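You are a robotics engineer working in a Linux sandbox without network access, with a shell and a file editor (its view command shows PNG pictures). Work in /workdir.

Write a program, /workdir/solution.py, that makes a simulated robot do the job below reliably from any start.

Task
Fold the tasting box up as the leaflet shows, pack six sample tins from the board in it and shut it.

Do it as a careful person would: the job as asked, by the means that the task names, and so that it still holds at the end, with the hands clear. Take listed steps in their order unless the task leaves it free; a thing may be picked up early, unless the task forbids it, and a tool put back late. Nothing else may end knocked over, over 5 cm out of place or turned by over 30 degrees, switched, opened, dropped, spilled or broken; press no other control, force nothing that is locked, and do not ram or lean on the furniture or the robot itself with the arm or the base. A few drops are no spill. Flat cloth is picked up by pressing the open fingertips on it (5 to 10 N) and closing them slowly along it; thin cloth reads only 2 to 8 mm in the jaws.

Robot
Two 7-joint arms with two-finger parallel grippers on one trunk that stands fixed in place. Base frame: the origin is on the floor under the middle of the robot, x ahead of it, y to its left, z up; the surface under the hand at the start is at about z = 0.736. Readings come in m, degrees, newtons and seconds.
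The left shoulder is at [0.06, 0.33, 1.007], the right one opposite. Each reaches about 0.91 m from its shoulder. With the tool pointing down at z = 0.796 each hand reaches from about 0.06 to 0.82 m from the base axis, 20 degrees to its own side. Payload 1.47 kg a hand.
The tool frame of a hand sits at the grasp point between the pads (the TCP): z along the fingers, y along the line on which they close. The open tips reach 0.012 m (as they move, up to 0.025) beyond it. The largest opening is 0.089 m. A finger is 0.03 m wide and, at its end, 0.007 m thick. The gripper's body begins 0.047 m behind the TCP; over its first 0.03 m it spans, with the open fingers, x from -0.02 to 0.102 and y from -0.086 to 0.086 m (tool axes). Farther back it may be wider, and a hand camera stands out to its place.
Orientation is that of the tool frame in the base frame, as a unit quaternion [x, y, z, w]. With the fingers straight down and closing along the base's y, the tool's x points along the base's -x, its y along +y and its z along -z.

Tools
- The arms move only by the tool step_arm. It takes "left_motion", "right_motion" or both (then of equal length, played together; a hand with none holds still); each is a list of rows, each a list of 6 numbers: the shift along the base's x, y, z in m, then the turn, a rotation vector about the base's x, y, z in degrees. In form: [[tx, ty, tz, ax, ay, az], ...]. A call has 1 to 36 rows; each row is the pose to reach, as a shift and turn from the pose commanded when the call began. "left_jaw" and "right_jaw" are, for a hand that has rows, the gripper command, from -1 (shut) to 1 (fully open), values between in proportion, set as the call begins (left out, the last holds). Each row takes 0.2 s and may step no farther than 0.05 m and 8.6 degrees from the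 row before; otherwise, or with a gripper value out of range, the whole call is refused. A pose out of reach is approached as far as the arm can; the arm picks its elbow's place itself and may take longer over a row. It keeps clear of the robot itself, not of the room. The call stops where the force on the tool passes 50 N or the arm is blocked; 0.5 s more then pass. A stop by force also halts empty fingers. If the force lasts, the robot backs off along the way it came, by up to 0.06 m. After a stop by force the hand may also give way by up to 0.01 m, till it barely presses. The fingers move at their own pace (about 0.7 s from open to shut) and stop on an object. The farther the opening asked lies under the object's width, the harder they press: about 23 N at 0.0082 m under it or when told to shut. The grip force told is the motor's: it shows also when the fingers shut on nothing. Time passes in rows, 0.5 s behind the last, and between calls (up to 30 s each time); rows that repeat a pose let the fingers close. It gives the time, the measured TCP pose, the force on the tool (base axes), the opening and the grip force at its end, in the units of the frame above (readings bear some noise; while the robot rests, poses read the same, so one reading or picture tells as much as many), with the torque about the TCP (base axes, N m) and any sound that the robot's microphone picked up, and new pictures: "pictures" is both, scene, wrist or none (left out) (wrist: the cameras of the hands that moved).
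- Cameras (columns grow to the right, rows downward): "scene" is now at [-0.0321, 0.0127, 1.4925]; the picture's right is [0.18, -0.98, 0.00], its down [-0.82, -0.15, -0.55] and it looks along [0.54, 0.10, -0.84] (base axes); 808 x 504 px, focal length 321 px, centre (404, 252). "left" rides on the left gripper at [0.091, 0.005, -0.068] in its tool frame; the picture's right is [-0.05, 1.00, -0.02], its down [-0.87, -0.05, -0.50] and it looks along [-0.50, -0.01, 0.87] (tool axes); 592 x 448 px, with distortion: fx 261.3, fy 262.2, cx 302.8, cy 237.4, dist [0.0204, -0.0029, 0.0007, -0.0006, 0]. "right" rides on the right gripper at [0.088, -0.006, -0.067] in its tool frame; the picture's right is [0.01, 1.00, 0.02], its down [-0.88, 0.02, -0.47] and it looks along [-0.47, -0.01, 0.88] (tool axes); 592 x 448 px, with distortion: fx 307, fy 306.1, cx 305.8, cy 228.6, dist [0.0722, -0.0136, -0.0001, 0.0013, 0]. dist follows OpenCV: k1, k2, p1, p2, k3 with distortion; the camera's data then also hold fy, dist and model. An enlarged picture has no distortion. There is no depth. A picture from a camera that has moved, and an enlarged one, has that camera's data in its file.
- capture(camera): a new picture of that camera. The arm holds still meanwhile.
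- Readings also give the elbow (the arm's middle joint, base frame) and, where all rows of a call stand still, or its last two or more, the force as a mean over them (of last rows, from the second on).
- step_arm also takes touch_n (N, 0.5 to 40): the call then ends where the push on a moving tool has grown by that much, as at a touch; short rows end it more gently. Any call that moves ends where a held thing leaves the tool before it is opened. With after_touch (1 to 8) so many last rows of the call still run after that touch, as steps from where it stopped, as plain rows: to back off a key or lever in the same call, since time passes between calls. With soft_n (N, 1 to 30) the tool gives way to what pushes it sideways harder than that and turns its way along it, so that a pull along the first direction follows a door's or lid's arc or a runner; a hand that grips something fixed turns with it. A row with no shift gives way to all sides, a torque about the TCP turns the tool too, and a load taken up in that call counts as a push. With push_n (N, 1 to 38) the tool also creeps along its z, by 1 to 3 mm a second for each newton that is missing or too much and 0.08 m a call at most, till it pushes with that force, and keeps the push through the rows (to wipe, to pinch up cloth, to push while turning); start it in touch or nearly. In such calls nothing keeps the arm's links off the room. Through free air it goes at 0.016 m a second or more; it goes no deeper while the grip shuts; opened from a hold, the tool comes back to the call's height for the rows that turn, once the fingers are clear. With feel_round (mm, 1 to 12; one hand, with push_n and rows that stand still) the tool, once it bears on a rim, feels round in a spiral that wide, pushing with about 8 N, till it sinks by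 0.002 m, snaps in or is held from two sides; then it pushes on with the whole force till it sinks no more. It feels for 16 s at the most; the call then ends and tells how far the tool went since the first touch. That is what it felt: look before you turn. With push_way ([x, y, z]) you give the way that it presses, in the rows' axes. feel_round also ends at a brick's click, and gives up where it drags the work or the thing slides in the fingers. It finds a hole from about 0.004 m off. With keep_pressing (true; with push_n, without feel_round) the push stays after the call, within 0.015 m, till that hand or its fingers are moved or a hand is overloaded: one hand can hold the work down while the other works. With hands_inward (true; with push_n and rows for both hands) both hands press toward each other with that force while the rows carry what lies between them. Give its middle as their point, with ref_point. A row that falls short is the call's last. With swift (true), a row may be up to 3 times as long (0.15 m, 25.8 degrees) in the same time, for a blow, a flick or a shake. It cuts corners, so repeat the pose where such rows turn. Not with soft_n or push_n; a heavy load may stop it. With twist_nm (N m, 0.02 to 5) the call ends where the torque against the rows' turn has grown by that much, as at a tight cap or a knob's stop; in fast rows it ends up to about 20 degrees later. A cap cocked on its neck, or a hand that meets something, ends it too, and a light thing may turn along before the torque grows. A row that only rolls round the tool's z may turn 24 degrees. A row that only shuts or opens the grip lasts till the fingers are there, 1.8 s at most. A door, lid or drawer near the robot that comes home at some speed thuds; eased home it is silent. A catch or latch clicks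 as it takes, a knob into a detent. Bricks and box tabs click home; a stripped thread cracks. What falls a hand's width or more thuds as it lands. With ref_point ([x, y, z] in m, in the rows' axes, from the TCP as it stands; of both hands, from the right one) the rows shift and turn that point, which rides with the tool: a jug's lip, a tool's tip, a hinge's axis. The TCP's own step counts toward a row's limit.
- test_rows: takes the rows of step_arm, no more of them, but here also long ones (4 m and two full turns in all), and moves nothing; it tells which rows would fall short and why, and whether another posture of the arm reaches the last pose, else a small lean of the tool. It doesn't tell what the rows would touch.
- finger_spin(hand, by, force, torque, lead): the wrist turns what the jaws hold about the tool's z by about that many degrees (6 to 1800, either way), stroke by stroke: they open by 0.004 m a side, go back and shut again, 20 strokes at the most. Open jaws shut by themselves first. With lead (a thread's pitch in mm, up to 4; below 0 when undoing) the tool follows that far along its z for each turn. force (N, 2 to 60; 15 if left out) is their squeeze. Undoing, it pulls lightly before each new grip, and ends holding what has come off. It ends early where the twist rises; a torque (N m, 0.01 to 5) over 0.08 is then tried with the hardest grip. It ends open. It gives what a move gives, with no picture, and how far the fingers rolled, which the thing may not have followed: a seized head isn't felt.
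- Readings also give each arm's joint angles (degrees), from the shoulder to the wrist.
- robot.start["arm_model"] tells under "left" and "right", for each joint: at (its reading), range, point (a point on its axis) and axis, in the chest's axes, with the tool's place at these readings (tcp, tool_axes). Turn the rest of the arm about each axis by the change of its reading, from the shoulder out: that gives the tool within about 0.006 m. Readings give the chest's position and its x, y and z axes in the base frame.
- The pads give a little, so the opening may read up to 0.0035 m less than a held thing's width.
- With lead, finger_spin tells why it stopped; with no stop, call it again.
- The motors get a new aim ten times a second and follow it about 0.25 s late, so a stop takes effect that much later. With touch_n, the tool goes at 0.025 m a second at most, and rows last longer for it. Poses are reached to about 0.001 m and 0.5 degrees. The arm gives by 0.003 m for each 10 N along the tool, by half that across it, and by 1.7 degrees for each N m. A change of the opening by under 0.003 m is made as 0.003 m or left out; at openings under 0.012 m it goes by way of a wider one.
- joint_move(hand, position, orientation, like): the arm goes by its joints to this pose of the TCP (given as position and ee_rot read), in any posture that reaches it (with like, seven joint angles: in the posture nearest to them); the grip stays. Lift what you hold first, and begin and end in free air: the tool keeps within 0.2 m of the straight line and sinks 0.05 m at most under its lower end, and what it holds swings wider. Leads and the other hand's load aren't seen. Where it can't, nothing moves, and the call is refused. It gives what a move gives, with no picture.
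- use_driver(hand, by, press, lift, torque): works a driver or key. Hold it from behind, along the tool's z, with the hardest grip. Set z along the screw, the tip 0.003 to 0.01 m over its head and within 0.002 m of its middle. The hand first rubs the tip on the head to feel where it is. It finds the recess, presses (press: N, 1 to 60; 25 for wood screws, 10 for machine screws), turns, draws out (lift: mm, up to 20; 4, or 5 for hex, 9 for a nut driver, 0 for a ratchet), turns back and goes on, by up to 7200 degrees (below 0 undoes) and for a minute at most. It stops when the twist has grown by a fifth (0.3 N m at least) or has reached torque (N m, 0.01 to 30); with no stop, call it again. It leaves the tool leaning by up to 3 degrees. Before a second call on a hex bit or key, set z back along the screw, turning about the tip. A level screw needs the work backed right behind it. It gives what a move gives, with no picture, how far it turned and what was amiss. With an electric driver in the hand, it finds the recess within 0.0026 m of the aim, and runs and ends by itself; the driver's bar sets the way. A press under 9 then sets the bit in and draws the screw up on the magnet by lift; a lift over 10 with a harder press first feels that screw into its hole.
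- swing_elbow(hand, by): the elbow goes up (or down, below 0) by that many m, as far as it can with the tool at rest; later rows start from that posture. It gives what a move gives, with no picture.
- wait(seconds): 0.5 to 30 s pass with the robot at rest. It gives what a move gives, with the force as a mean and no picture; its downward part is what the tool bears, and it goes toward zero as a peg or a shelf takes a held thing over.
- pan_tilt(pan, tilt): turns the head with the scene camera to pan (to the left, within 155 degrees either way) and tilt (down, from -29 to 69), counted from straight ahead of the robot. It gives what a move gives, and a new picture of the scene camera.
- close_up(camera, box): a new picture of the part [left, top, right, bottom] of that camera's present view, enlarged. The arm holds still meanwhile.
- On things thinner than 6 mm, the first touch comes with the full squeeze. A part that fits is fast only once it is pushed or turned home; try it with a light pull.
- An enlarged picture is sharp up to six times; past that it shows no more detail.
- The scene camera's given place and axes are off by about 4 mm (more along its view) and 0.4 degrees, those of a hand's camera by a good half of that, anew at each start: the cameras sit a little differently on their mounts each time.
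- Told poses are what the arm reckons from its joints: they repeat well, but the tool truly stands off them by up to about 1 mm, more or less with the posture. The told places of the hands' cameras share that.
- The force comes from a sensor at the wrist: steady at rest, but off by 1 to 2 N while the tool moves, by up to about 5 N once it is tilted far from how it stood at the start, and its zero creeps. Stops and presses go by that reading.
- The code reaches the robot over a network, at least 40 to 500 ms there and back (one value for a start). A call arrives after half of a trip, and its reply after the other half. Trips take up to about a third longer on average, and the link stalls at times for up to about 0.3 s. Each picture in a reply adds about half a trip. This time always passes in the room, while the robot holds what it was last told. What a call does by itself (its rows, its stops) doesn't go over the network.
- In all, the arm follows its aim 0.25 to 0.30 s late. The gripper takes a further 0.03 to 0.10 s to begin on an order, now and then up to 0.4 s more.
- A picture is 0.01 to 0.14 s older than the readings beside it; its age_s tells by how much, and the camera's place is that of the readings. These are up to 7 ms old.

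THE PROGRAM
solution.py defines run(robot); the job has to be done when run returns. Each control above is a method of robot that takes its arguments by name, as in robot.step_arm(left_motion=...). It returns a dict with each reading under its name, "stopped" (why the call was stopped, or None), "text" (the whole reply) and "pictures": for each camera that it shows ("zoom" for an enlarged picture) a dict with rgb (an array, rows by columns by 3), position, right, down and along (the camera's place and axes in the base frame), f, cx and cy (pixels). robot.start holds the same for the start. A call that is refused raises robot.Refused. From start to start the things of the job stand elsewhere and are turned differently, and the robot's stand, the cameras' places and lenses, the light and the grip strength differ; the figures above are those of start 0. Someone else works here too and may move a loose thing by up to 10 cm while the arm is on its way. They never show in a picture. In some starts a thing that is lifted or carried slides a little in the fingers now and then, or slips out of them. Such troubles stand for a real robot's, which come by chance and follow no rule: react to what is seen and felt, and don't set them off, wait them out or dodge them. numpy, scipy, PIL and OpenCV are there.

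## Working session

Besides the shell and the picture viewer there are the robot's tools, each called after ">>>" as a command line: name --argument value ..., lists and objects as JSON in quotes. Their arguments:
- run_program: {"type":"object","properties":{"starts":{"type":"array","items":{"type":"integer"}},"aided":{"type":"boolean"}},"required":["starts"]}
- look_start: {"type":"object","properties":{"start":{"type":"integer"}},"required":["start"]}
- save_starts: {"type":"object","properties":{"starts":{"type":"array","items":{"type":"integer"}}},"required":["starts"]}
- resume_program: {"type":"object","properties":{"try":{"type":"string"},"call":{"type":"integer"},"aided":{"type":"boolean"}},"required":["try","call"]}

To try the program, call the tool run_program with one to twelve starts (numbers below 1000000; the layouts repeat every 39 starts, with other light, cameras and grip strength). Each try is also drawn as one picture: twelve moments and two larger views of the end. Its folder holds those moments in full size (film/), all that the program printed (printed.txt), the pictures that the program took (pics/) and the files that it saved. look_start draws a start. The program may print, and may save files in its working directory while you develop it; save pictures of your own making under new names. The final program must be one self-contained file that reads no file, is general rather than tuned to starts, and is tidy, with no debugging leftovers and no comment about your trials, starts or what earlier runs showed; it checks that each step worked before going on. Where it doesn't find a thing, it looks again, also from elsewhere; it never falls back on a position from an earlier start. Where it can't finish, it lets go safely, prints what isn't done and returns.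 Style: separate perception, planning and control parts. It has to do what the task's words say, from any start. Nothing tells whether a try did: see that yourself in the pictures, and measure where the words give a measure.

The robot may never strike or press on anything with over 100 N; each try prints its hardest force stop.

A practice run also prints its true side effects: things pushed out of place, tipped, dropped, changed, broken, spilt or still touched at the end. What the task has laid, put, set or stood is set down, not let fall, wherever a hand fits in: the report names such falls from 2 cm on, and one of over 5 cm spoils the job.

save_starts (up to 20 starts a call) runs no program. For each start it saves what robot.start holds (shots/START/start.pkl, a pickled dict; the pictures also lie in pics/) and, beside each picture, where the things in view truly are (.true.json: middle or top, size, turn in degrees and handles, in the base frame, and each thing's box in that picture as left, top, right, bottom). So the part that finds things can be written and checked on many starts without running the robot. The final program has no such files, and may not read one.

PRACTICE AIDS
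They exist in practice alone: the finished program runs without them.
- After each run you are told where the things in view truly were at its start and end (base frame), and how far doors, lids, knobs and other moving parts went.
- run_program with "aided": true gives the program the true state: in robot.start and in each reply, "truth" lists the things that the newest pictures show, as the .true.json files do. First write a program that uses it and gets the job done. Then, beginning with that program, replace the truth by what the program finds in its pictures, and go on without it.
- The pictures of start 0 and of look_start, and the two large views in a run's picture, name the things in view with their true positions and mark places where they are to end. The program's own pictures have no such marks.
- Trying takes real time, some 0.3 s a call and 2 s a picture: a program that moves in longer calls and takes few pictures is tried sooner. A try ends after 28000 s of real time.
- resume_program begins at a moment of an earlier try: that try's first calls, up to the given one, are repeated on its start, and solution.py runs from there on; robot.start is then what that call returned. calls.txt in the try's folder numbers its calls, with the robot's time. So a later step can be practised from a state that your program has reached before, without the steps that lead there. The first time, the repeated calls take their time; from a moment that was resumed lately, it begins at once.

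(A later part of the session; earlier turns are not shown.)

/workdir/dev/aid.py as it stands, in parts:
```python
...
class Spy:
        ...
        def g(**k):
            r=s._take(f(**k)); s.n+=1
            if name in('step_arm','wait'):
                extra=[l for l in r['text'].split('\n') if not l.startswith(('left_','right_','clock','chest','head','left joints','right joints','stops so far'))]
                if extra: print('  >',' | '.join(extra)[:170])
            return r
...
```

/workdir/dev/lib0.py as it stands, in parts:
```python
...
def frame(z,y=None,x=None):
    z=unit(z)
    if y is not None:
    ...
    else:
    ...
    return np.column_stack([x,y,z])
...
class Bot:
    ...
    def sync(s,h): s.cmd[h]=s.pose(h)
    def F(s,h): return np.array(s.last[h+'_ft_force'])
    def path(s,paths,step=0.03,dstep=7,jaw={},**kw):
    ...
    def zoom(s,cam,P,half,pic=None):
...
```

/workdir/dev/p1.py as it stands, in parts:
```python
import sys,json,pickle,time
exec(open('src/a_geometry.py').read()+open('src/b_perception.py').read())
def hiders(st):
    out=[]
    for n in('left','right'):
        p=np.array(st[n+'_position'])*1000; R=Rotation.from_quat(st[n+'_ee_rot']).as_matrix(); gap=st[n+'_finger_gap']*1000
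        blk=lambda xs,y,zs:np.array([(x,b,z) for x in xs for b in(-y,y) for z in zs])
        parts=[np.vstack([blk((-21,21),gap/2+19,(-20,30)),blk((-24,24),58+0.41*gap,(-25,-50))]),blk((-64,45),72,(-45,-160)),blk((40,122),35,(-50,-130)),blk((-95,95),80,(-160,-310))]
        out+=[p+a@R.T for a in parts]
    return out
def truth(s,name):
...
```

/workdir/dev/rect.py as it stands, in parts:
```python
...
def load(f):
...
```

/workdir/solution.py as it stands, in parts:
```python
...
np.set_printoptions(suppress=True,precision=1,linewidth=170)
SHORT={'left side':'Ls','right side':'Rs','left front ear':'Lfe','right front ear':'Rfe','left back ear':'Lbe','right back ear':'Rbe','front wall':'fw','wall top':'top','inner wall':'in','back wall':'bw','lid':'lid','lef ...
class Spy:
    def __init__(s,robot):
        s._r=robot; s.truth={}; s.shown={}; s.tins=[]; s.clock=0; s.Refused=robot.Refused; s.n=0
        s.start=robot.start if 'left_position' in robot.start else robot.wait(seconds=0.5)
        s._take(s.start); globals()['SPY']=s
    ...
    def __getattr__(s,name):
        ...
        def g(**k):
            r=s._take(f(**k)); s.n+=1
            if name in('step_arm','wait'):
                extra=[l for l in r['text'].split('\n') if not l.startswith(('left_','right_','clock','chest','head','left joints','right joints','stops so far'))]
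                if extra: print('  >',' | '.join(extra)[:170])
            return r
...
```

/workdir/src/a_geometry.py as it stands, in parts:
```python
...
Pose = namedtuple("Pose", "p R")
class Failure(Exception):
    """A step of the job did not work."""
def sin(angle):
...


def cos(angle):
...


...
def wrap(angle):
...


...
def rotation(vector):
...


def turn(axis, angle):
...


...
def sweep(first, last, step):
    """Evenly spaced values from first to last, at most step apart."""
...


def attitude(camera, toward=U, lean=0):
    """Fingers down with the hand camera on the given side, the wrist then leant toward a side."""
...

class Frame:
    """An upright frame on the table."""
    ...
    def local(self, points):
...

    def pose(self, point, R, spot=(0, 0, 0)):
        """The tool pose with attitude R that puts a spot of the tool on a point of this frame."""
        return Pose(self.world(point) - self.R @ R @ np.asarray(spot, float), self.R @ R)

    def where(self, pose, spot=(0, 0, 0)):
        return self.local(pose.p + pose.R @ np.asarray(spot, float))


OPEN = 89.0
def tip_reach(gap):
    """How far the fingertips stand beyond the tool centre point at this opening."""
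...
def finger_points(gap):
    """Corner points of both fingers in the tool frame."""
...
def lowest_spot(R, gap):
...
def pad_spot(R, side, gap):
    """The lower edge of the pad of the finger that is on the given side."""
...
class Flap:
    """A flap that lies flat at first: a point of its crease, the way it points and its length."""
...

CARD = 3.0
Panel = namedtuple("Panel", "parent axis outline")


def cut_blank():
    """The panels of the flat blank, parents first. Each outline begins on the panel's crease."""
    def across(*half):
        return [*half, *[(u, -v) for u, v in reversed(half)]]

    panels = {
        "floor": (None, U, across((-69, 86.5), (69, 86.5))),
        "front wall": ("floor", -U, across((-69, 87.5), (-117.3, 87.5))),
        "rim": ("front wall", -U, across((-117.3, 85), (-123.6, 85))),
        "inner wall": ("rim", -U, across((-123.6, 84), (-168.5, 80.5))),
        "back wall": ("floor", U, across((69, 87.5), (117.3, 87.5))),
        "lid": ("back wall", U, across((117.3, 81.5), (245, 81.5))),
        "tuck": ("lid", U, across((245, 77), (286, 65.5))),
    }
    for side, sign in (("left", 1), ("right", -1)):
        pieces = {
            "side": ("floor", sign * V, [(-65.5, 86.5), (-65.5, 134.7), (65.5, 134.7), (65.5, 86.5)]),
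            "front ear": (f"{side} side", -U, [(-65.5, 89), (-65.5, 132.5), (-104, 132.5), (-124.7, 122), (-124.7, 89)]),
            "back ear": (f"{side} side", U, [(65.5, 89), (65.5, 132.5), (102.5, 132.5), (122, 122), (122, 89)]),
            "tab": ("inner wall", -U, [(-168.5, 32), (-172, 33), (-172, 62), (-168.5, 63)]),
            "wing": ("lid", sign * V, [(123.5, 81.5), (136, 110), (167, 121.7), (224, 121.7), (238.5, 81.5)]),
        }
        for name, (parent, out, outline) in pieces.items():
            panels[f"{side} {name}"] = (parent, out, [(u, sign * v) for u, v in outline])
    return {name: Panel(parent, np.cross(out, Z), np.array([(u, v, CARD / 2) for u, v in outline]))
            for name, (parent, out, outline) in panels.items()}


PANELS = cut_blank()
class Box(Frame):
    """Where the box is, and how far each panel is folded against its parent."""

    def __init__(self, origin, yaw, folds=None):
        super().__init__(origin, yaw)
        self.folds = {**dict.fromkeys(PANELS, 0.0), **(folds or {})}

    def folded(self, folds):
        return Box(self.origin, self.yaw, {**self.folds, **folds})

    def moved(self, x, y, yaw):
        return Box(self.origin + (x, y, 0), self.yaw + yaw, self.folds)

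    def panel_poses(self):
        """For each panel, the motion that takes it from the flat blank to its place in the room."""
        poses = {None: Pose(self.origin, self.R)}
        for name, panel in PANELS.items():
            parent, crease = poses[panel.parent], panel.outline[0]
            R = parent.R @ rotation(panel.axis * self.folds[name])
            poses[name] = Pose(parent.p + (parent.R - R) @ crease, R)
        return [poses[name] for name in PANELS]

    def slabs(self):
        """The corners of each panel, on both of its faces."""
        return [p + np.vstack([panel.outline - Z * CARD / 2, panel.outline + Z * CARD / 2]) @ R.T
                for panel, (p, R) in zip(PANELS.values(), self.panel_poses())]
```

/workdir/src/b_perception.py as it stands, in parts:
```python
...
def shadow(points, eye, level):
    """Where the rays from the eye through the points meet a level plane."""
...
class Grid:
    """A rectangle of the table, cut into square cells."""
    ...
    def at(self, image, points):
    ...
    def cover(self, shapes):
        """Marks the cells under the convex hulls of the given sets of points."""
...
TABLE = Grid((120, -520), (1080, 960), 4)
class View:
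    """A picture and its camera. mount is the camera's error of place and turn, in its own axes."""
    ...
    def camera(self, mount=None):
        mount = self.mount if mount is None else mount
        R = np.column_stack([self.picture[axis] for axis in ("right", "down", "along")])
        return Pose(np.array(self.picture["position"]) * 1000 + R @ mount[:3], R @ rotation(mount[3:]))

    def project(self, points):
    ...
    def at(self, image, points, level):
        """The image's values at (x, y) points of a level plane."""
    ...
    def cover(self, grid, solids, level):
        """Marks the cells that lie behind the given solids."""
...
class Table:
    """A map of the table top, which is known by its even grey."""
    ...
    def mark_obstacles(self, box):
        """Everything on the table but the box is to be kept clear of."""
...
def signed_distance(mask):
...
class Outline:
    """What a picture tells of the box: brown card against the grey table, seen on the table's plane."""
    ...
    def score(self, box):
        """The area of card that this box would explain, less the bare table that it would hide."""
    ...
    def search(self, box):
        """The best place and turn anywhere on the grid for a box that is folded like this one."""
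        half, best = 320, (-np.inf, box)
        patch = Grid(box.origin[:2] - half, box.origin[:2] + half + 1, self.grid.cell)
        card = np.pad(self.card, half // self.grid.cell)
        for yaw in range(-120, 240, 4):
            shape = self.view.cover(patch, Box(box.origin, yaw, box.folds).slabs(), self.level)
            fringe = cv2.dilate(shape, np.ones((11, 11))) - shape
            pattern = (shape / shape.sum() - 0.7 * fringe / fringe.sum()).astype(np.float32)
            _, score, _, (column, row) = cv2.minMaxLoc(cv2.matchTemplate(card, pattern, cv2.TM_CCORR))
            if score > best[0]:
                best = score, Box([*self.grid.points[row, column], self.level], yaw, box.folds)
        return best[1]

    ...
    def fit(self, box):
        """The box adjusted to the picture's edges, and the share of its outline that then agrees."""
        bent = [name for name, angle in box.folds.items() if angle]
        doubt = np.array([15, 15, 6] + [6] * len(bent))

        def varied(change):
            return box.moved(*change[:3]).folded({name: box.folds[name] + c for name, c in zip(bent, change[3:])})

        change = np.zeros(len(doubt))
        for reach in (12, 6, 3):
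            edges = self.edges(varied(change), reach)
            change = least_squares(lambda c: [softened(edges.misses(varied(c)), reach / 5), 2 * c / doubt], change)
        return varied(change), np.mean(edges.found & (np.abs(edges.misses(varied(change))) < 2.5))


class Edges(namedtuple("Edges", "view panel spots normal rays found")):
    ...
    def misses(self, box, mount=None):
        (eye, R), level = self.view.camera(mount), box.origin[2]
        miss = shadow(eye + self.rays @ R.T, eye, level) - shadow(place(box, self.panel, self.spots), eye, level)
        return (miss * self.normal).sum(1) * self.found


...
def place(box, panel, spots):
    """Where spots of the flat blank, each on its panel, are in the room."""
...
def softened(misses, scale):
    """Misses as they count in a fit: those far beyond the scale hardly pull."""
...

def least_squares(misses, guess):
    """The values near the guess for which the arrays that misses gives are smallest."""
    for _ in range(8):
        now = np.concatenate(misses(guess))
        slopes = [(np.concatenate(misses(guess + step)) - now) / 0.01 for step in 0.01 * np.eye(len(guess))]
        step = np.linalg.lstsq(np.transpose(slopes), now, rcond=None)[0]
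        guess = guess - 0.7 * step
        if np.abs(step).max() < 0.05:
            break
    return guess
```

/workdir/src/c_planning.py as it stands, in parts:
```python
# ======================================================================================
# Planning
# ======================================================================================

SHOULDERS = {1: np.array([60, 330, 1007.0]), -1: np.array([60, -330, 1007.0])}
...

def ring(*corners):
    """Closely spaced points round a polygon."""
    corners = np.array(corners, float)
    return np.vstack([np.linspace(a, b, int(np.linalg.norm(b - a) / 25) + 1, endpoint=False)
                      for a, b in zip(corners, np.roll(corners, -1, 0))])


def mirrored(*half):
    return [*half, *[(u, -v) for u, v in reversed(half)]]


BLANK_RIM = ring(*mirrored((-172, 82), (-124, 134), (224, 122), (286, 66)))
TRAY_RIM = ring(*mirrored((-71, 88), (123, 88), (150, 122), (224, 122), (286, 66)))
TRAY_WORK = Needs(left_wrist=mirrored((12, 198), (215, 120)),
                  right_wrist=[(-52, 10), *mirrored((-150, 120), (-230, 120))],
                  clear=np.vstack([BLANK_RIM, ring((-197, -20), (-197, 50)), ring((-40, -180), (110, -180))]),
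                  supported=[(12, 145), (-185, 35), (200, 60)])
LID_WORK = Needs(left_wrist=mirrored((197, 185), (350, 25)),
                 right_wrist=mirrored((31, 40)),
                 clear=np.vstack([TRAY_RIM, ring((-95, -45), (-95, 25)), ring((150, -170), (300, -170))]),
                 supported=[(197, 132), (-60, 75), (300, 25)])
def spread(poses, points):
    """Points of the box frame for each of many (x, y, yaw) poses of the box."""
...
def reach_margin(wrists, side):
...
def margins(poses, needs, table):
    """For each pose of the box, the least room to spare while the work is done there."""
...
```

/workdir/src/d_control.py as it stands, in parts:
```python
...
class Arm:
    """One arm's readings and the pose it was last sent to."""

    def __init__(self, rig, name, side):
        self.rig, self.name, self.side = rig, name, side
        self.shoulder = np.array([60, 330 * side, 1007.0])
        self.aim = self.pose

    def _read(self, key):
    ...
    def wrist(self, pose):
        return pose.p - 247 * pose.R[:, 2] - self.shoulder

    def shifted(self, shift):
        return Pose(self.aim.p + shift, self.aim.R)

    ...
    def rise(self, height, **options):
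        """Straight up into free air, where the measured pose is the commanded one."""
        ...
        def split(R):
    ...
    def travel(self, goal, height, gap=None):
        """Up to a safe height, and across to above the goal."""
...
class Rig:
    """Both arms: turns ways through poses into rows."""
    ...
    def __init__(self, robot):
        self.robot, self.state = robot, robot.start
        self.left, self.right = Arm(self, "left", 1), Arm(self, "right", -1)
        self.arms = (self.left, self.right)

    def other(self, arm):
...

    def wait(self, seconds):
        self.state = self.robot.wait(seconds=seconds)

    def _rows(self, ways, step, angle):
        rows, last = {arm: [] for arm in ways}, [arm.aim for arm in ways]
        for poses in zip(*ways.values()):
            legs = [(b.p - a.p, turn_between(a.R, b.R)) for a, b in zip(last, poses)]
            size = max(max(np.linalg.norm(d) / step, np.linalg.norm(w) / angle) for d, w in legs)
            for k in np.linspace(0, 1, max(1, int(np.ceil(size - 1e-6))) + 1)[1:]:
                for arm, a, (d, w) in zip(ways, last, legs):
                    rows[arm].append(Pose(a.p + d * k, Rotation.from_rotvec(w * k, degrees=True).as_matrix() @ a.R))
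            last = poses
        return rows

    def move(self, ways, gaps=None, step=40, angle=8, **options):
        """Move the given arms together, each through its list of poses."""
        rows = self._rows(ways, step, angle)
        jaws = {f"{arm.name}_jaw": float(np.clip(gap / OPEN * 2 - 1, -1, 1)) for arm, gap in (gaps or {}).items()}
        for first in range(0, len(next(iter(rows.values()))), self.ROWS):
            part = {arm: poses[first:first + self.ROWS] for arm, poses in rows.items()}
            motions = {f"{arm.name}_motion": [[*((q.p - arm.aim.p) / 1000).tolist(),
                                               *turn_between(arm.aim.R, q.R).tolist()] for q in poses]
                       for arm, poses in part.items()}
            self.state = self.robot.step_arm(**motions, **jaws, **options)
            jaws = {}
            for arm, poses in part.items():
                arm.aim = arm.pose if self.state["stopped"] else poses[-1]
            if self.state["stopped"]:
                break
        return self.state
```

>>> resume_program --try "042_start17" --call 148 --aided true

```text
start 17: the program ran to its end; ended at 342 s after 26 calls; force stops 0; side effects: none; picture: runs/045_start17/film.png
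truly, at the start (base frame, m): tasting box middle [0.501, 0.084, 0.74], turned -85.0 degrees; sample tin middle [0.51, -0.141, 0.759], turned -31.0 degrees; tasting box inside top [0.503, 0.084, 0.741], turned -85.0 degrees; sample tin middle [0.615, -0.201, 0.759], turned 136.0 degrees; sample tin middle [0.614, -0.107, 0.759], turned -89.0 degrees; sample tin middle [0.449, -0.199, 0.759], turned 122.0 degrees; sample tin middle [0.524, -0.21, 0.759], turned -144.0 degrees; sample tin middle [0.454, -0.116, 0.759], turned 71.0 degrees; tasting box front wall middle [0.408, 0.075, 0.74], turned to -0.0 degrees (shut 90.0, open 0.0); board middle [0.527, -0.163, 0.744], turned -84.0 degrees; tasting box wall top middle [0.381, 0.073, 0.74], turned to -0.0 degrees (shut 90.0, open 0.0); tasting box left front ear middle [0.397, 0.185, 0.74], turned to -0.0 degrees (shut 90.0, open 0.0); tasting box left side middle [0.492, 0.194, 0.74], turned to 0.0 degrees (shut 90.0, open 0.0); tasting box inner wall middle [0.354, 0.071, 0.74], turned to 0.0 degrees (shut 90.0, open 0.0); tasting box back wall middle [0.594, 0.092, 0.74], turned to -0.0 degrees (shut 90.0, open 0.0); tasting box right front ear middle [0.416, -0.035, 0.74], turned to -0.0 degrees (shut 90.0, open 0.0)
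truly, at the end (base frame, m): tasting box middle [0.486, 0.081, 0.74], turned -1.0 degrees; sample tin middle [0.51, -0.141, 0.759], turned -31.0 degrees; sample tin middle [0.614, -0.107, 0.759], turned -89.0 degrees; sample tin middle [0.449, -0.199, 0.759], turned 122.0 degrees; sample tin middle [0.524, -0.21, 0.759], turned -144.0 degrees; sample tin middle [0.454, -0.116, 0.759], turned 71.0 degrees; tasting box wall top middle [0.484, 0.015, 0.788], turned to 87.3 degrees (shut 90.0, open 0.0); tasting box front wall middle [0.484, 0.012, 0.764], turned to 89.4 degrees (shut 90.0, open 0.0); tasting box inner wall middle [0.484, 0.019, 0.765], turned to 91.9 degrees (shut 90.0, open 0.0); tasting box lid flap middle [0.484, 0.023, 0.766], turned to 86.0 degrees (shut 90.0, open 0.0); tasting box right front ear middle [0.541, 0.014, 0.764], turned to 89.6 degrees (shut 90.0, open 0.0); tasting box left front ear middle [0.427, 0.016, 0.764], turned to 89.6 degrees (shut 90.0, open 0.0); tasting box lid middle [0.486, 0.088, 0.787], turned to 93.7 degrees (shut 90.0, open 0.0); board middle [0.527, -0.163, 0.744], turned -84.0 degrees; tasting box right lid wing middle [0.566, 0.083, 0.769], turned to 95.2 degrees (shut 90.0, open 0.0); tasting box left lid wing middle [0.405, 0.087, 0.769], turned to 94.7 degrees (shut 90.0, open 0.0)
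truly, parts that move: tasting box front wall turns from 90 (shut) to 0 (open) degrees: -0 at the start, -0 to 90.3 on the way, 89.4 at the end; tasting box wall top turns from 90 (shut) to 0 (open) degrees: -0 at the start, -0 to 88.4 on the way, 87.3 at the end; tasting box left front ear turns from 90 (shut) to 0 (open) degrees: -0 at the start, -0 to 89.6 on the way, 89.6 at the end; tasting box left side turns from 90 (shut) to 0 (open) degrees: 0 at the start, 0 to 0 on the way, 0 at the end; tasting box inner wall turns from 90 (shut) to 0 (open) degrees: 0 at the start, 0 to 92.2 on the way, 91.9 at the end; tasting box back wall turns from 90 (shut) to 0 (open) degrees: -0 at the start, -0 to 90.5 on the way, 87.5 at the end; tasting box right front ear turns from 90 (shut) to 0 (open) degrees: -0 at the start, -0 to 89.8 on the way, 89.6 at the end; tasting box lid flap turns from 90 (shut) to 0 (open) degrees: 70.4 at the start, 70.3 to 108.6 on the way, 86 at the end
300 horn [-1.2  3.3 10.5]  top=87 in=92 fw=90 Rfe=90 lid flap=70 Rs=90 Lw=95 Rw=95 box(0.486, 0.084, -1.0, 0)
304 slid [1.  0.8 0.5]  lid=11
306 54 [1.2 0.3 0.5]  lid=54 box(0.487, 0.084, -1.0, 0)
310 58 [1.2 0.  0.7] 69.6  lid=58 bw=90 Lbe=90
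312 round [-0.4  0.4  1.6]  lid=56 Rbe=90 box(0.487, 0.081, -1.0, 0)
314 bent [ 2.3  0.5 -0.7] [-2.  -0.3  1.4]  lid flap=109 lid=63 bw=90 box(0.487, 0.086, -1.0, 0)
317 in [1.1 0.  3.4] [-1.3 -0.2 -1.2]  lid flap=100 lid=74 bw=90 box(0.487, 0.084, -1.0, 0)
319 off  lid flap=98 lid=75
319 82 [0.3 0.6 1.7]  lid flap=96 lid=82 bw=90 box(0.486, 0.083, -1.0, 0)
320 87 [-0.4  1.2  1.5]  lid flap=92 lid=87 box(0.487, 0.083, -1.0, 0)
321 90 [0.1 0.3 1.5]  lid flap=90 lid=90 box(0.486, 0.082, -1.0, 0)
322 93 [-0.6  0.7  1.4]  lid flap=87 lid=93
323 96 [0.5 2.7 6.7] 
327 dwell  box(0.486, 0.082, -2.0, 0)
330 eased  lid flap=86 bw=88 box(0.486, 0.081, -1.0, 0)
332 free  Lfe=90
342 later
```

```bash
cd /workdir; cat > dev/p4.py <<'E'
import sys; sys.path.insert(0,'dev')
from p1 import *
ims=[]
for s in (0,2,5,8,13,22,28,37):
    st=pickle.load(open(f'shots/{s}/start.pkl','rb'))
    T=[t for c in ('scene','left','right') for t in json.load(open(f'shots/{s}/pics/000_{c}.true.json'))['things'] if t['name']=='sample tin']
    c=np.mean([t['centre'] for t in T],0)*1000; z=T[0]['foot_top_z'][1]*1000
    v=View(st['pictures']['right'],np.zeros(6)); g=Grid(c[:2]-(135,100),c[:2]+(135,100),0.7)
    im=np.stack([np.nan_to_num(v.at(v.picture['rgb'][...,k],g.points,z)) for k in (2,1,0)],-1)
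    w=np.nan_to_num(v.at(v.white,g.points,z)); w=np.clip((w-np.median(w))*140+110,0,255)
    ims.append(np.vstack([im,np.dstack([w]*3)]).astype(np.uint8))
cv2.imwrite('view/a.png',np.vstack([np.hstack(ims[:4]),np.hstack(ims[4:])]))
E
python3 dev/p4.py; python3 - <<'E'
import cv2,glob,numpy as np
f=sorted(glob.glob('/workdir/runs/037_start17/pics/*zoom.png'))+sorted(glob.glob('/workdir/runs/045_start17/pics/*zoom.png'))[1:]
cv2.imwrite('/workdir/view/b.png',np.hstack([cv2.resize(cv2.imread(a),(480,320)) for a in f]))
E
```

```text
(no output)
```

View /workdir/view/a.png

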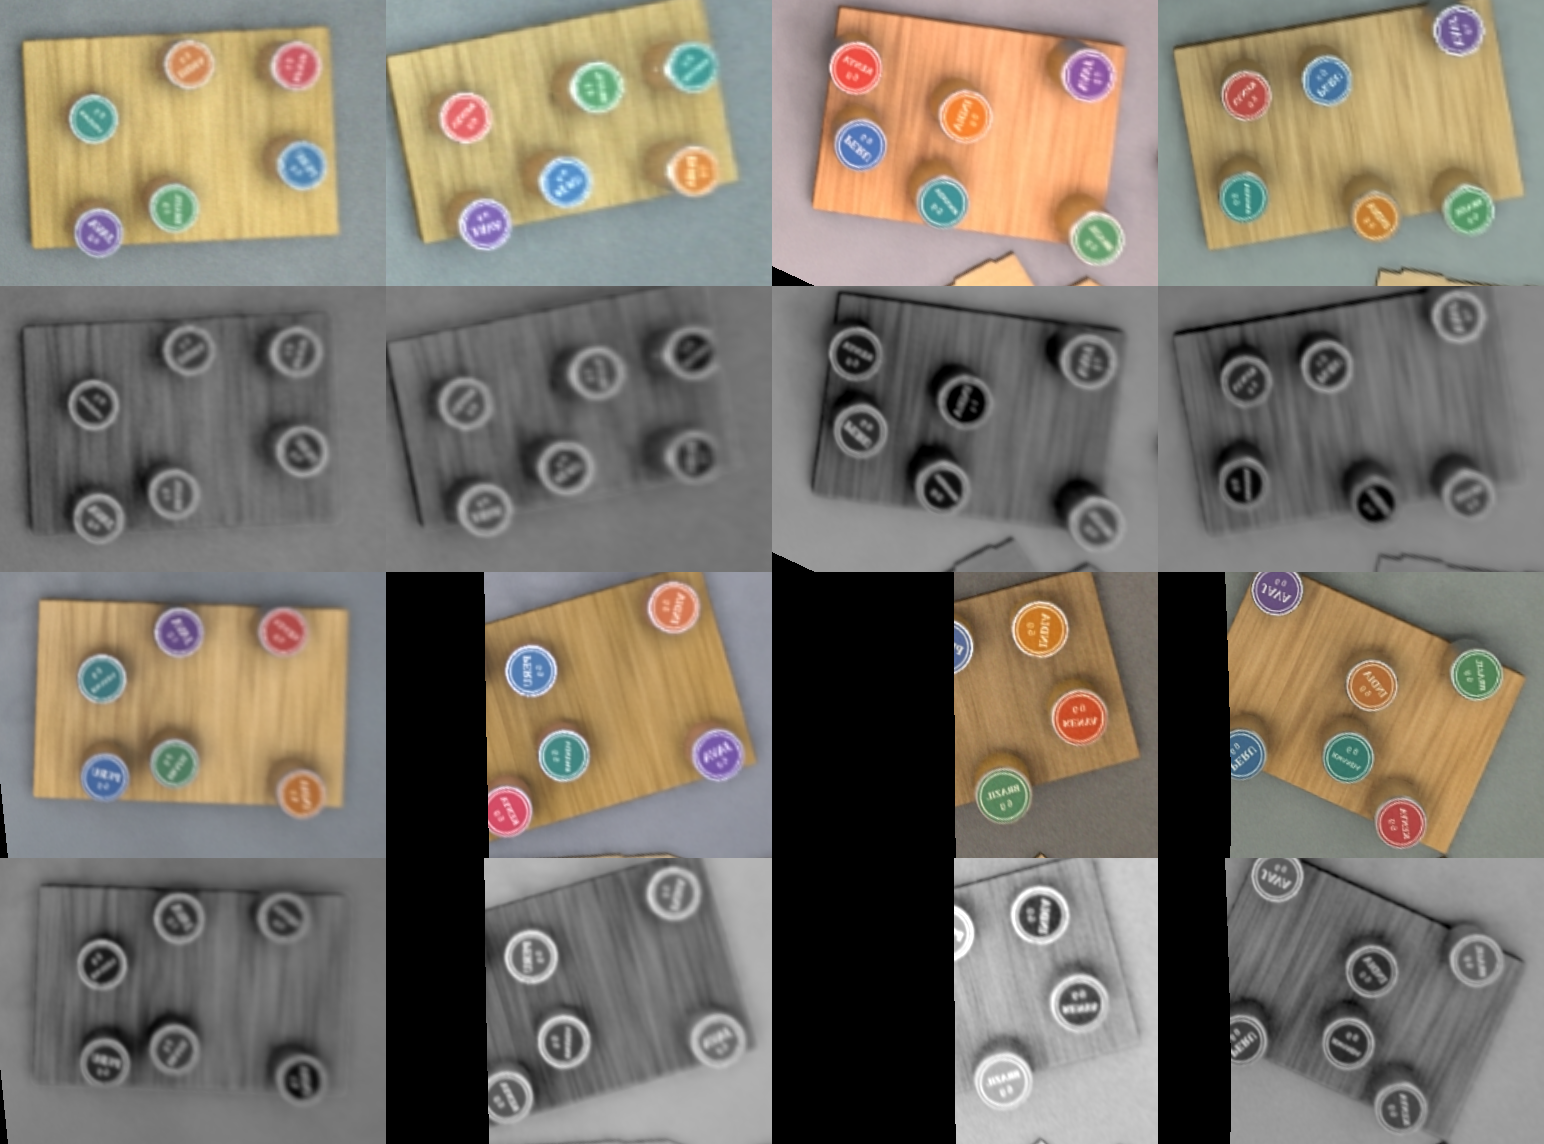

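View /workdir/view/b.png

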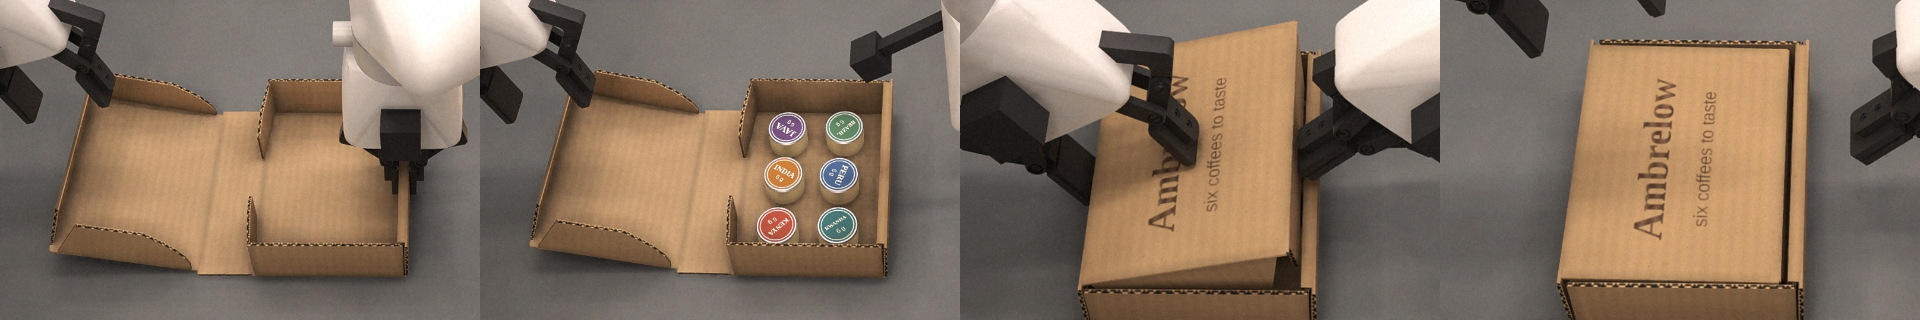

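```bash
cd /workdir && python3 - <<'E'
s=open('src/a_geometry.py').read()
a=s.index('    def pose(self, point, R, spot'); b=s.index('    def where(')
s=s[:a]+'''    def pose(self, pose):
        return Pose(self.world(pose.p), self.R @ pose.R)

'''+s[b:]
a=s.index('    """Where the box is, and how far'); b=s.index('    def panel_poses')
s=s[:a]+'''    """Where the box is, how far each panel is folded against its parent, and which panels can still swing."""

    def __init__(self, origin, yaw, folds=None, loose=()):
        super().__init__(origin, yaw)
        self.folds, self.loose = folds or dict.fromkeys(PANELS, 0.0), sorted(loose)

    def at(self, origin, yaw):
        return Box(origin, yaw, self.folds, self.loose)

    def moved(self, x, y, yaw):
        return self.at(self.origin + (x, y, 0), self.yaw + yaw)

    def bent(self, folds):
        return Box(self.origin, self.yaw, {**self.folds, **folds}, {*self.loose, *folds})

    def squared(self, names):
        return Box(self.origin, self.yaw, {**self.folds, **dict.fromkeys(names, 90.0)}, set(self.loose) - set(names))

    @property
    def level(self):
        return self.origin[2]

'''+s[b:]
s=s.replace('''    def across(*half):
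        return [*half, *[(u, -v) for u, v in reversed(half)]]

''','').replace('across(','mirrored(').replace('''def cut_blank():''','''def mirrored(*half):
    return [*half, *[(u, -v) for u, v in reversed(half)]]


def cut_blank():''').replace('(136, 110)','(146, 108)')
s=s.replace('''for side, sign in (("left", 1), ("right", -1)):''','for sign, side in SIDES.items():').replace('CARD = 3.0\n','CARD = 3.0\nSIDES = {1: "left", -1: "right"}\n')
open('src/a_geometry.py','w').write(s)

s=open('src/b_perception.py').read()
s=s.replace('Box(box.origin, yaw, box.folds)','box.at(box.origin, yaw)').replace('Box([*self.grid.points[row, column], self.level], yaw, box.folds)','box.at([*self.grid.points[row, column], self.level], yaw)')
s=s.replace('''        bent = [name for name, angle in box.folds.items() if angle]
        doubt = np.array([15, 15, 6] + [6] * len(bent))
''','''        doubt = np.array([15, 15, 6] + [6] * len(box.loose))
''').replace('.folded({name: box.folds[name] + c for name, c in zip(bent, change[3:])})','.bent({name: box.folds[name] + c for name, c in zip(box.loose, change[3:])})')
s=s.replace('self.view.camera(mount), box.origin[2]','self.view.camera(mount), box.level')
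s+='''TIN_HEIGHT, BOARD_HEIGHT = 21, 10


def find_rings(view, low, high, level):
    """The middles of the tins' lids on a level plane. A lid has a white ring round its coloured label."""
    grid = Grid(low, high, 1)
    white = view.at(view.white, grid.points, level)
    white[view.cover(grid, view.hiders, level) > 0] = np.nan
    white = cv2.GaussianBlur(white, (0, 0), 0.8)

    def around(radius):
        shifts = [np.float32([[1, 0, -radius * cos(a)], [0, 1, -radius * sin(a)]]) for a in range(0, 360, 20)]
        return np.array([cv2.warpAffine(white, shift, white.shape[::-1], borderValue=np.nan) for shift in shifts])

    sure, strength = np.zeros((2, *white.shape))
    for radius in (15, 16.5, 18):
        rim = around(radius)
        inward, outward = (np.clip(np.nan_to_num(rim - around(radius + d)), -0.1, 0.5) for d in (-4, 4.5))
        sure = np.maximum(sure, (inward > 0.1).mean(0) * ((outward > 0.05).mean(0) > 0.2))
        strength = np.maximum(strength, (inward + outward).mean(0))
    strength = cv2.GaussianBlur(strength, (0, 0), 1)
    return list(grid.points[(sure > 0.7) & (strength > 0.2) & (strength == ndimage.maximum_filter(strength, 41))])


class Eyes:
    """Takes the pictures and finds the table, the box and the tins in them."""

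    def __init__(self, robot, hiders):
        self.robot, self.hiders = robot, hiders
        self.mounts = {camera: np.zeros(6) for camera in ("scene", "left", "right")}
        self.table = None

    def view(self, camera):
        picture = self.robot.capture(camera=camera)["pictures"][camera]
        return View(picture, self.mounts[camera], self.hiders() if camera == "scene" else ())

    def zoom(self, points, margin=30):
        """An enlarged picture of the part of the scene that holds the points."""
        wide = self.table.view
        size = np.array(wide.warmth.shape[::-1])
        places = wide.project(np.vstack([points + margin * way for way in (U, -U, V, -V)]))
        half = size / 2 * np.clip((np.ptp(places, axis=0) / size).max(), 1 / 6, 1)
        middle = np.clip((places.min(0) + places.max(0)) / 2, half, size - half)
        reply = self.robot.close_up(camera="scene", box=[int(a) for a in (*(middle - half), *(middle + half))])
        return View(reply["pictures"]["zoom"], self.mounts["scene"], self.hiders())

    def outline(self, box, view=None):
        corners = np.vstack(box.slabs() + Box(box.origin, box.yaw).slabs())
        view = view or self.zoom(corners)
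        ground = shadow(corners, view.camera().p, box.level)
        return Outline(view, Grid(ground.min(0) - 40, ground.max(0) + 40, 1.5), box.level, self.table)

    def survey(self, box):
        """Map the table and find the box anywhere on it."""
        self.table = Table(self.view("scene"), box.level)
        box = Outline(self.table.view, TABLE, box.level, self.table).search(box)
        box, agreement = self.outline(box).fit(box)
        if agreement < 0.45:
            raise Failure("the box was not found")
        self.table.mark_obstacles(box)
        return box

    def track(self, box):
        """Where the box is now, if it has hardly moved; else None."""
        try:
            box, agreement = self.outline(box).fit(box)
        except Failure:
            return None
        return box if agreement > 0.55 else None

    def fold_angle(self, box, name, angles):
        """Which of the angles suits a panel best; among like ones, that nearest to the expected."""
        outline = self.outline(box)
        return max(angles, key=lambda angle: outline.score(box.bent({name: angle})) - 3 * abs(angle - box.folds[name]))

    def calibrate(self, box, views):
        """Find the cameras' errors, and with them the blank's true place, from several views of it."""
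        outlines = [self.outline(box, view) for view in views]
        edges = [outline.edges(outline.fit(box)[0], 6) for outline in outlines]
        mounts = list(self.mounts.values())
        rows = [next(k for k, mount in enumerate(mounts) if mount is view.mount) for view in views]
        doubt = np.array([[20, 20, 3, 1, 1, 1], [4, 4, 6, 0.4, 0.4, 0.4], *[[2.2, 2.2, 3.3, 0.22, 0.22, 0.22]] * 2])

        def misses(values):
            (x, y, yaw, *fringe), *errors = values.reshape(4, 6)
            return [*[softened(seen.misses(box.moved(x, y, yaw), errors[k]) - fringe[k] * seen.found, 1) / 3
                      for seen, k in zip(edges, rows)], values / doubt.ravel()]

        change, *errors = least_squares(misses, np.zeros(24), 40).reshape(4, 6)
        for mount, error in zip(mounts, errors):
            mount[:] = error
        return box.moved(*change[:3])

    def tins(self, box, middle, half, view=None):
        """Where tins stand within a rectangle: the middles of their bottoms."""
        level, low, high = box.level + BOARD_HEIGHT + TIN_HEIGHT, middle[:2] - half, middle[:2] + half
        view = view or self.zoom(np.array([(x, y, level) for x in (low[0], high[0]) for y in (low[1], high[1])]), 0)
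        tins = []
        for ring in find_rings(view, low, high, level):
            on_table, in_box, on_board = (
                np.append(shadow(np.append(ring, level), view.camera().p, box.level + height + TIN_HEIGHT), box.level + height)
                for height in (0, CARD, BOARD_HEIGHT))
            circle = on_board[:2] + 42 * np.array([(cos(a), sin(a)) for a in range(0, 360, 10)])
            wood = np.mean(view.at(view.warmth, circle, on_board[2]) > self.table.grey + 0.5) > 0.25
            tins.append(in_box if (np.abs(box.local(in_box)[:2]) < (66, 85)).all() else on_board if wood else on_table)
        return tins


'''
s=s.replace('''def least_squares(misses, guess):''','def least_squares(misses, guess, rounds=8):').replace('for _ in range(8):\n        now','for _ in range(rounds):\n        now')
open('src/b_perception.py','w').write(s)

s=open('src/c_planning.py').read()
s=s.replace('''def mirrored(*half):
    return [*half, *[(u, -v) for u, v in reversed(half)]]


''','').replace('# Planning\n','# Planning: where the box is to lie\n').replace('def ring(','def border(').replace('ring(','border(')
s=s.replace('clear=np.vstack([BLANK_RIM,','clear=np.vstack([BLANK_RIM, BLANK_RIM / 2,').replace('clear=np.vstack([TRAY_RIM,','clear=np.vstack([TRAY_RIM, TRAY_RIM / 2,')
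s+='''def better_place(box, needs, table):
    """The (x, y, yaw) to which the box should go for the work, or None if it lies well enough."""
    poses = np.vstack([[*box.origin[:2], box.yaw], np.mgrid[380:640:6, 0:420:6, 55:101:5].reshape(3, -1).T])
    margin = np.concatenate([margins(part, needs, table) for part in np.array_split(poses, 8)])
    merit = np.minimum(margin, 25) - 0.2 * np.abs(poses[:, 2] - 85) - 0.01 * np.linalg.norm(poses[:, :2] - (480, 130), axis=1)
    best = merit[1:].argmax() + 1
    if margin[best] < -25:
        raise Failure("there is no room to work on the box")
    return None if 52 < box.yaw < 103 and margin[0] > min(margin[best] - 8, 10) else poses[best]


Grip = namedtuple("Grip", "side spot lean")


def slide_path(box, goal, grips, table):
    """Frames by which the box gets to the goal clear of other things, with the grips in reach."""
    start = np.array([*box.origin[:2], box.yaw])
    rim = TRAY_RIM if box.folds["inner wall"] == 90 else BLANK_RIM

    def poses(detour):
        corners = [start, start + (*detour[:2], 0), goal + (*detour[2:], 0), goal]
        return np.vstack([np.linspace(a, b, count + 1)[1:] for a, b, count in zip(corners, corners[1:], (3, 20, 3))])

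    def cost(detour):
        path = poses(detour)
        outline = spread(path, rim)
        spare = [TABLE.at(table.clear, outline).min(1) - 25, TABLE.at(table.inside, outline).min(1) + 50,
                 outline[..., 0].min(1) - 190]
        for side, spot, lean in grips:
            tip = spread(path, [spot])[:, 0]
            away = tip - SHOULDERS[side][:2]
            wrist = tip - 272 * sin(lean) * away / np.linalg.norm(away, axis=1, keepdims=True)
            spare += [reach_margin(wrist, side) - 15, TABLE.at(table.inside, tip) - 40]
        return (np.minimum(np.nan_to_num(spare, nan=-200), 0) ** 2).sum() + 0.02 * detour @ detour

    detour = optimize.minimize(cost, np.zeros(4), method="Powell", options={"direc": 20 * np.eye(4), "xtol": 0.01}).x
    return [Frame((x, y, box.level), yaw) for x, y, yaw in poses(detour)]


'''
open('src/c_planning.py','w').write(s)
E
cat > src/c_ways.py <<'E'
# ======================================================================================
# Planning: the hands' ways, in the box frame
# ======================================================================================

SHUT_TIP = np.array([0, 0, tip_reach(0)])
HOOK_GAP, ROLL_GAP, LOCK_GAP, STRADDLE_GAP = 34, 52, 40, 70
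FRONT_V = 10
FRONT_WALL, BACK_WALL = Flap(-69, FRONT_V, -U, 48.3), Flap(69, 0, U, 48.3)
LID_LENGTH = 127.7
SLOTS = [np.array([u, v, CARD]) for u in (29, -25) for v in (-51, 51, 0)]


def placed(point, R, spot=SHUT_TIP):
    """The tool pose with attitude R that puts a spot of the tool on a point."""
    return Pose(np.asarray(point, float) - R @ spot, R)


def raised(pose, height):
    return Pose(pose.p + height * Z, pose.R)


def against(point, way, R, off=0):
    """Shut fingers that push the given way on the card at a point of its middle plane."""
    reach = ((finger_points(0) - SHUT_TIP) @ R.T @ way).max()
    return placed(point - way * (reach + CARD / 2 + off), R)


def standby_pose(side):
    return placed((340, -40, 130) if side > 0 else (-260, -20, 130), attitude(-V))


def hold_pose(side, u, v, lean):
    """Shut fingers on the flat card, with the hand leant toward its own end of the box."""
    R = attitude(V if v > 0 else -V, side * U, lean)
    return placed((u, v, CARD), R, lowest_spot(R, 0))


def drag_pose(frame, grip):
    """Shut fingers on the flat card, with the hand leant toward its shoulder."""
    point = np.array([*grip.spot, CARD])
    away = (point - frame.local(SHOULDERS[grip.side])) * (1, 1, 0)
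    R = attitude(away, -away, grip.lean)
    return placed(point, R, lowest_spot(R, 0))


def pinch_pose(v):
    """The fingers on both sides of the finished front wall."""
    return placed((-66, v, 16), attitude(-V))


def hook_attitude(flap, lean):
    return attitude(U if abs(flap.out @ V) > 0.5 else -V, flap.out, lean)


def edge_pose(flap, angle, depth, height):
    """The outer finger's pad pressed on a flap's cut edge, its tip this high over the table at angle 0."""
    R = hook_attitude(flap, 8)
    point = flap.crease + (flap.length - depth) * flap.ray(angle) + (height - CARD / 2) * flap.ray(angle + 90)
    return placed(point, R, pad_spot(R, flap.out, HOOK_GAP))


def push_pose(flap, angle, lean, depth=0):
    """The outer finger's pad behind a raised flap, reaching a little way past its edge."""
    R = hook_attitude(flap, lean)
    point = (flap.crease + (flap.length - depth) * flap.ray(angle) + CARD / 2 * flap.ray(angle - 90)
             - 10 * flap.ray(max(angle, 90 - lean)))
    return placed(point, R, pad_spot(R, flap.out, HOOK_GAP))


def catch_angle(flap):
    """The least angle at which the fingertip gets behind a flap."""
    return np.degrees(np.arcsin(10.2 / flap.length))


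def rest_angle(peak):
    """Where a crease springs back to."""
    return 0.57 * (peak - 13)


def lift_angle(flap):
    """How far a flap has to be lifted so that it stays above its catch angle."""
    return 13 + (catch_angle(flap) + 6) / 0.57


def bend_way(flap, peak):
    """Down behind a flap that was lifted and let go, and over with it to the peak."""
    low = catch_angle(flap)
    catch = [(2 * low, -12), (low, -10), (low, -5), (low + 1, 0), (low + 2, 3)]
    return ([push_pose(flap, angle, 16, depth) for angle, depth in catch]
            + [push_pose(flap, a, np.interp(a, [15, 50, 120], [16, 8, 4]), np.interp(a, [50, 90], [4, 0]))
               for a in sweep(low + 7, peak, 8)])


def ease_way(flap, peak):
    """Back with the flap from its peak, and off it."""
    end = rest_angle(peak) - 14
    return [push_pose(flap, a, 4, np.interp(a, [end, end + 40], [-14, 0])) for a in sweep(peak - 15, end, 18)]


def ear_attitude(sign, end):
    return attitude(U, 10 * sign * V + (15 if end > 0 else -27) * U, 18 if end > 0 else 29)


def ear_way(sign, end, peak=163):
    """Shut fingers swing an ear of an upright side in, far enough for it to stay at a right angle."""
    crease = np.array([65.5 * end, 87.5 * sign, 26])

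    def at(angle):
        ray, way = (end * U * cos(a) - sign * V * sin(a) for a in (angle, angle + 90))
        return against(crease + 42 * ray, way, ear_attitude(sign, end))

    angles = [-48, *sweep(-30, peak, 13), *[peak] * 5, *sweep(peak - 18, 76, 20)]
    return [at(angle) for angle in angles] + [raised(at(76), 40)]


def nudge_way(sign):
    """Shut fingers set a side exactly upright."""
    steps = [(108, 64), (108, 34), (98, 34), (92, 34), (88, 34), (84.5, 34), (84.5, 34), (84.5, 34), (98, 34)]
    return [against(np.array([-35, sign * v, z]), -sign * V, ear_attitude(sign, -1)) for v, z in steps]


def front_up_way():
    """Behind the lifted front flap, up with all of it to crease the front wall, and back."""
    flap = Flap(-69, FRONT_V, -U, 98)
    steps = [(22, 10, -7), (16, 18, -19), (7, 18, -17), (7, 18, -6), (7, 18, 0), (7.5, 18, 3),
             *[(a, np.interp(a, [20, 70], [18, 0]), 4) for a in sweep(9, 104, 6)]]
    back = [*[(a, 0, 3) for a in sweep(92, 45, 12)], (45, 0, -18)]
    return [push_pose(flap, *step) for step in steps], [push_pose(flap, *step) for step in back]


def inner_pad_pose(u, z, lean, gap):
    R = attitude(-V, -U, lean)
    return placed((u, FRONT_V, z), R, pad_spot(R, U, gap))


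def roll_pose(wall, bend, lean):
    """The inner finger's pad on the end of the inner wall, which is bent against the front wall."""
    flap, R = FRONT_WALL, attitude(-V, -U, lean)
    spot, points = pad_spot(R, U, ROLL_GAP), finger_points(ROLL_GAP)
    finger = (points[points[:, 1] * spot[1] > 0] - spot) @ R.T
    slope = max(wall + bend, 90 - lean)
    way = flap.ray(slope + 90)
    edge = flap.crease + flap.length * flap.ray(wall) + 6.3 * flap.ray(wall + bend / 2) + 45 * flap.ray(wall + bend)
    overlap = np.interp(wall + bend, [70, 110], [18, 12])
    return placed(edge - overlap * flap.ray(slope) - way * ((finger @ way).max() - 1), R, spot)


def roll_ways():
    """Raise the front wall by the end of the inner wall, then curl that over it."""
    return ([roll_pose(a, np.interp(a, [40, 60], [18, 35]), np.interp(a, [30, 85], [15, 42])) for a in sweep(36, 90, 7)],
            [roll_pose(90, bend, 42) for bend in sweep(42, 70, 8)],
            [roll_pose(90, bend, np.interp(bend, [70, 110], [42, 20])) for bend in sweep(76, 110, 8)])


def wing_pose(angle):
    """The fingers on both sides of the lid's left wing, with the back wall raised by the angle."""
    swing = turn(-V, angle)
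    return placed(BACK_WALL.crease + swing @ ((178, 79.5, 21) - BACK_WALL.crease), swing @ turn(U, 4) @ attitude(-U, U, 45))


def lid_end(wall, lid):
    return BACK_WALL.crease + BACK_WALL.length * BACK_WALL.ray(wall) + LID_LENGTH * BACK_WALL.ray(wall + lid)


def lid_pose(wall, lid, along, lean=45, off=0):
    """Shut fingers on the outside of the lid, this far along it."""
    slope = max(wall + lid, 90 - lean)
    point = lid_end(wall, lid) - (LID_LENGTH - along) * BACK_WALL.ray(slope)
    return against(point, BACK_WALL.ray(slope + 90), attitude(-V, U, lean), off)


def lid_up_way(last):
    """From beyond the lid's end in under it, and up with it till the back wall stands at the last angle."""
    return ([lid_pose(20, 0, 127, off=25), lid_pose(13, 0, 127, off=15)]
            + [lid_pose(a, np.interp(a, [25, 45], [0, 9]), 105) for a in sweep(13, last, 7)])


def straddle_pose(lid, off=0):
    """One finger behind the back wall, so that the box cannot slide off, and one on the lid."""
    lean = np.interp(lid, [58, 90], [40, 25])
    R, u = attitude(-V, U, lean), 70.5 + off - STRADDLE_GAP * cos(lean)
    return placed((u, 0, 49.8 + ((69 - u) * cos(lid) + CARD / 2) / sin(lid)), R, pad_spot(R, -U, STRADDLE_GAP))


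def front_tip_pose(u, z):
    """Shut fingers, slanting in from the front, with their lower corner at this place."""
    R = attitude(-V, -U, 47)
    return placed((u, 0, z), R, lowest_spot(R, 0))


def tuck_pose(lid, tuck):
    """Shut fingers on the face of the lid's front flap, above the front wall."""
    R, hinge = attitude(-V, -U, 45), lid_end(90, lid)
    ray, way = BACK_WALL.ray(90 + lid + tuck), BACK_WALL.ray(180 + lid + tuck)
    points = finger_points(0)
    return placed(hinge + min(30, hinge[2] - 64) * ray - CARD / 2 * way, R, points[(points @ R.T @ way).argmax()] * (0, 1, 1))


def tin_pose(bottom, R):
    return placed(bottom + 5.5 * Z, R, np.array([0, 0, tip_reach(38)]))


def tin_attitude(tin, others):
    """The hand's attitude, in the room, that keeps the open fingers farthest from other things."""
    def room(yaw):
        fingers = [tin + turn(Z, yaw) @ (x, y, 0) for x in (-12, 12) for y in (-34, 34)]
        return min([40] + [np.linalg.norm((finger - other)[:2]) for finger in fingers for other in others])

    return attitude(turn(Z, max(range(-90, 90, 10), key=lambda yaw: room(yaw) - 0.02 * abs(yaw + 45))) @ U)


E
python3 - <<'E'
s=open('/workdir/src/d_control.py').read()
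s=s.replace('''        self.rig, self.name, self.side = rig, name, side
        self.shoulder = np.array([60, 330 * side, 1007.0])
''','''        self.rig, self.name, self.side = rig, SIDES[side], side
''').replace('def __init__(self, rig, name, side)','def __init__(self, rig, side)').replace('- self.shoulder','- SHOULDERS[self.side]').replace('Arm(self, "left", 1), Arm(self, "right", -1)','Arm(self, 1), Arm(self, -1)')
s=s.replace('''    def shifted(self, shift):''','''    def solids(self):
        """Convex solids that hold the hand and the forearm."""
        def block(xs, half_width, zs):
            return np.array([(x, y, z) for x in xs for y in (-half_width, half_width) for z in zs])

        (p, R), gap = self.pose, self.gap
        hand = [np.vstack([block((-21, 21), gap / 2 + 19, (-20, 30)), block((-24, 24), 58 + 0.41 * gap, (-25, -50))]),
                block((-64, 45), 72, (-45, -160)), block((40, 122), 35, (-50, -130)), block((-70, 70), 70, (-160, -310))]
        joint = block((-75, 75), 75, (-60, 60))
        return [p + part @ R.T for part in hand] + [np.vstack([joint + p - 247 * R[:, 2], joint + self._read("elbow") * 1000])]

    def shifted(self, shift):''')
s=s.replace('Rotation.from_rotvec(w * k, degrees=True).as_matrix()','rotation(w * k)')
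s=s.replace('''        self.robot, self.state = robot, robot.start
''','''        self.robot, self.state, self.clicks = robot, robot.start, 0
''').replace('''    def wait(self, seconds):
        self.state = self.robot.wait(seconds=seconds)
''','''    def solids(self):
        return self.left.solids() + self.right.solids()

    def _take(self, reply):
        self.state = reply
        self.clicks += sum(line.count("click") for line in reply["text"].splitlines() if "heard" in line)

    def wait(self, seconds):
        self._take(self.robot.wait(seconds=seconds))
''').replace('self.state = self.robot.step_arm(**motions, **jaws, **options)','self._take(self.robot.step_arm(**motions, **jaws, **options))')
open('/workdir/src/d_control.py','w').write(s)
E
cat > src/e_job.py <<'E'
# ======================================================================================
# Control: the job
# ======================================================================================

class Job:
    """The steps of the job. The box lies with its lid to the left, and its front toward the tins."""

    PARKS = {1: (320, 560, 1045), -1: (330, -400, 1045)}
    GAZES = ((18, 53), (0, 48), (35, 58))

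    def __init__(self, robot):
        self.robot, self.rig = robot, Rig(robot)
        self.left, self.right = self.rig.arms
        self.eyes = Eyes(robot, self.rig.solids)
        self.box = Box((500, 150, 738), 90)
        self.gaze = self.holding = None

    # ---- moving in the box frame

    def go(self, arm, *way, **options):
        """Move through poses of the box frame; a stop on the way is a failure unless a touch was sought."""
        stopped = arm.go(*[self.box.pose(pose) for pose in way], **options)["stopped"]
        if stopped and "touch_n" not in options:
            raise Failure(f"the {arm.name} hand was stopped: {stopped}")
        return stopped

    def hover(self, arm, pose, gap=None, height=105):
        arm.travel(self.box.pose(pose), self.box.level + height, gap)

    def approach(self, arm, pose, gap, height=105):
        """Come down on a pose from above, after a last look at the box."""
        self.hover(arm, pose, gap, height)
        self.relocate(strictly=self.holding is None)
        self.go(arm, raised(pose, 14), raised(pose, 4), pose, step=30)

    def grip(self, arm, gap):
        arm.go(arm.aim, gap=gap)

    def force(self, arm):
        return arm.force @ self.box.R

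    def stand_by(self, arm):
        if self.holding and self.holding[0] is arm:
            self.holding = None
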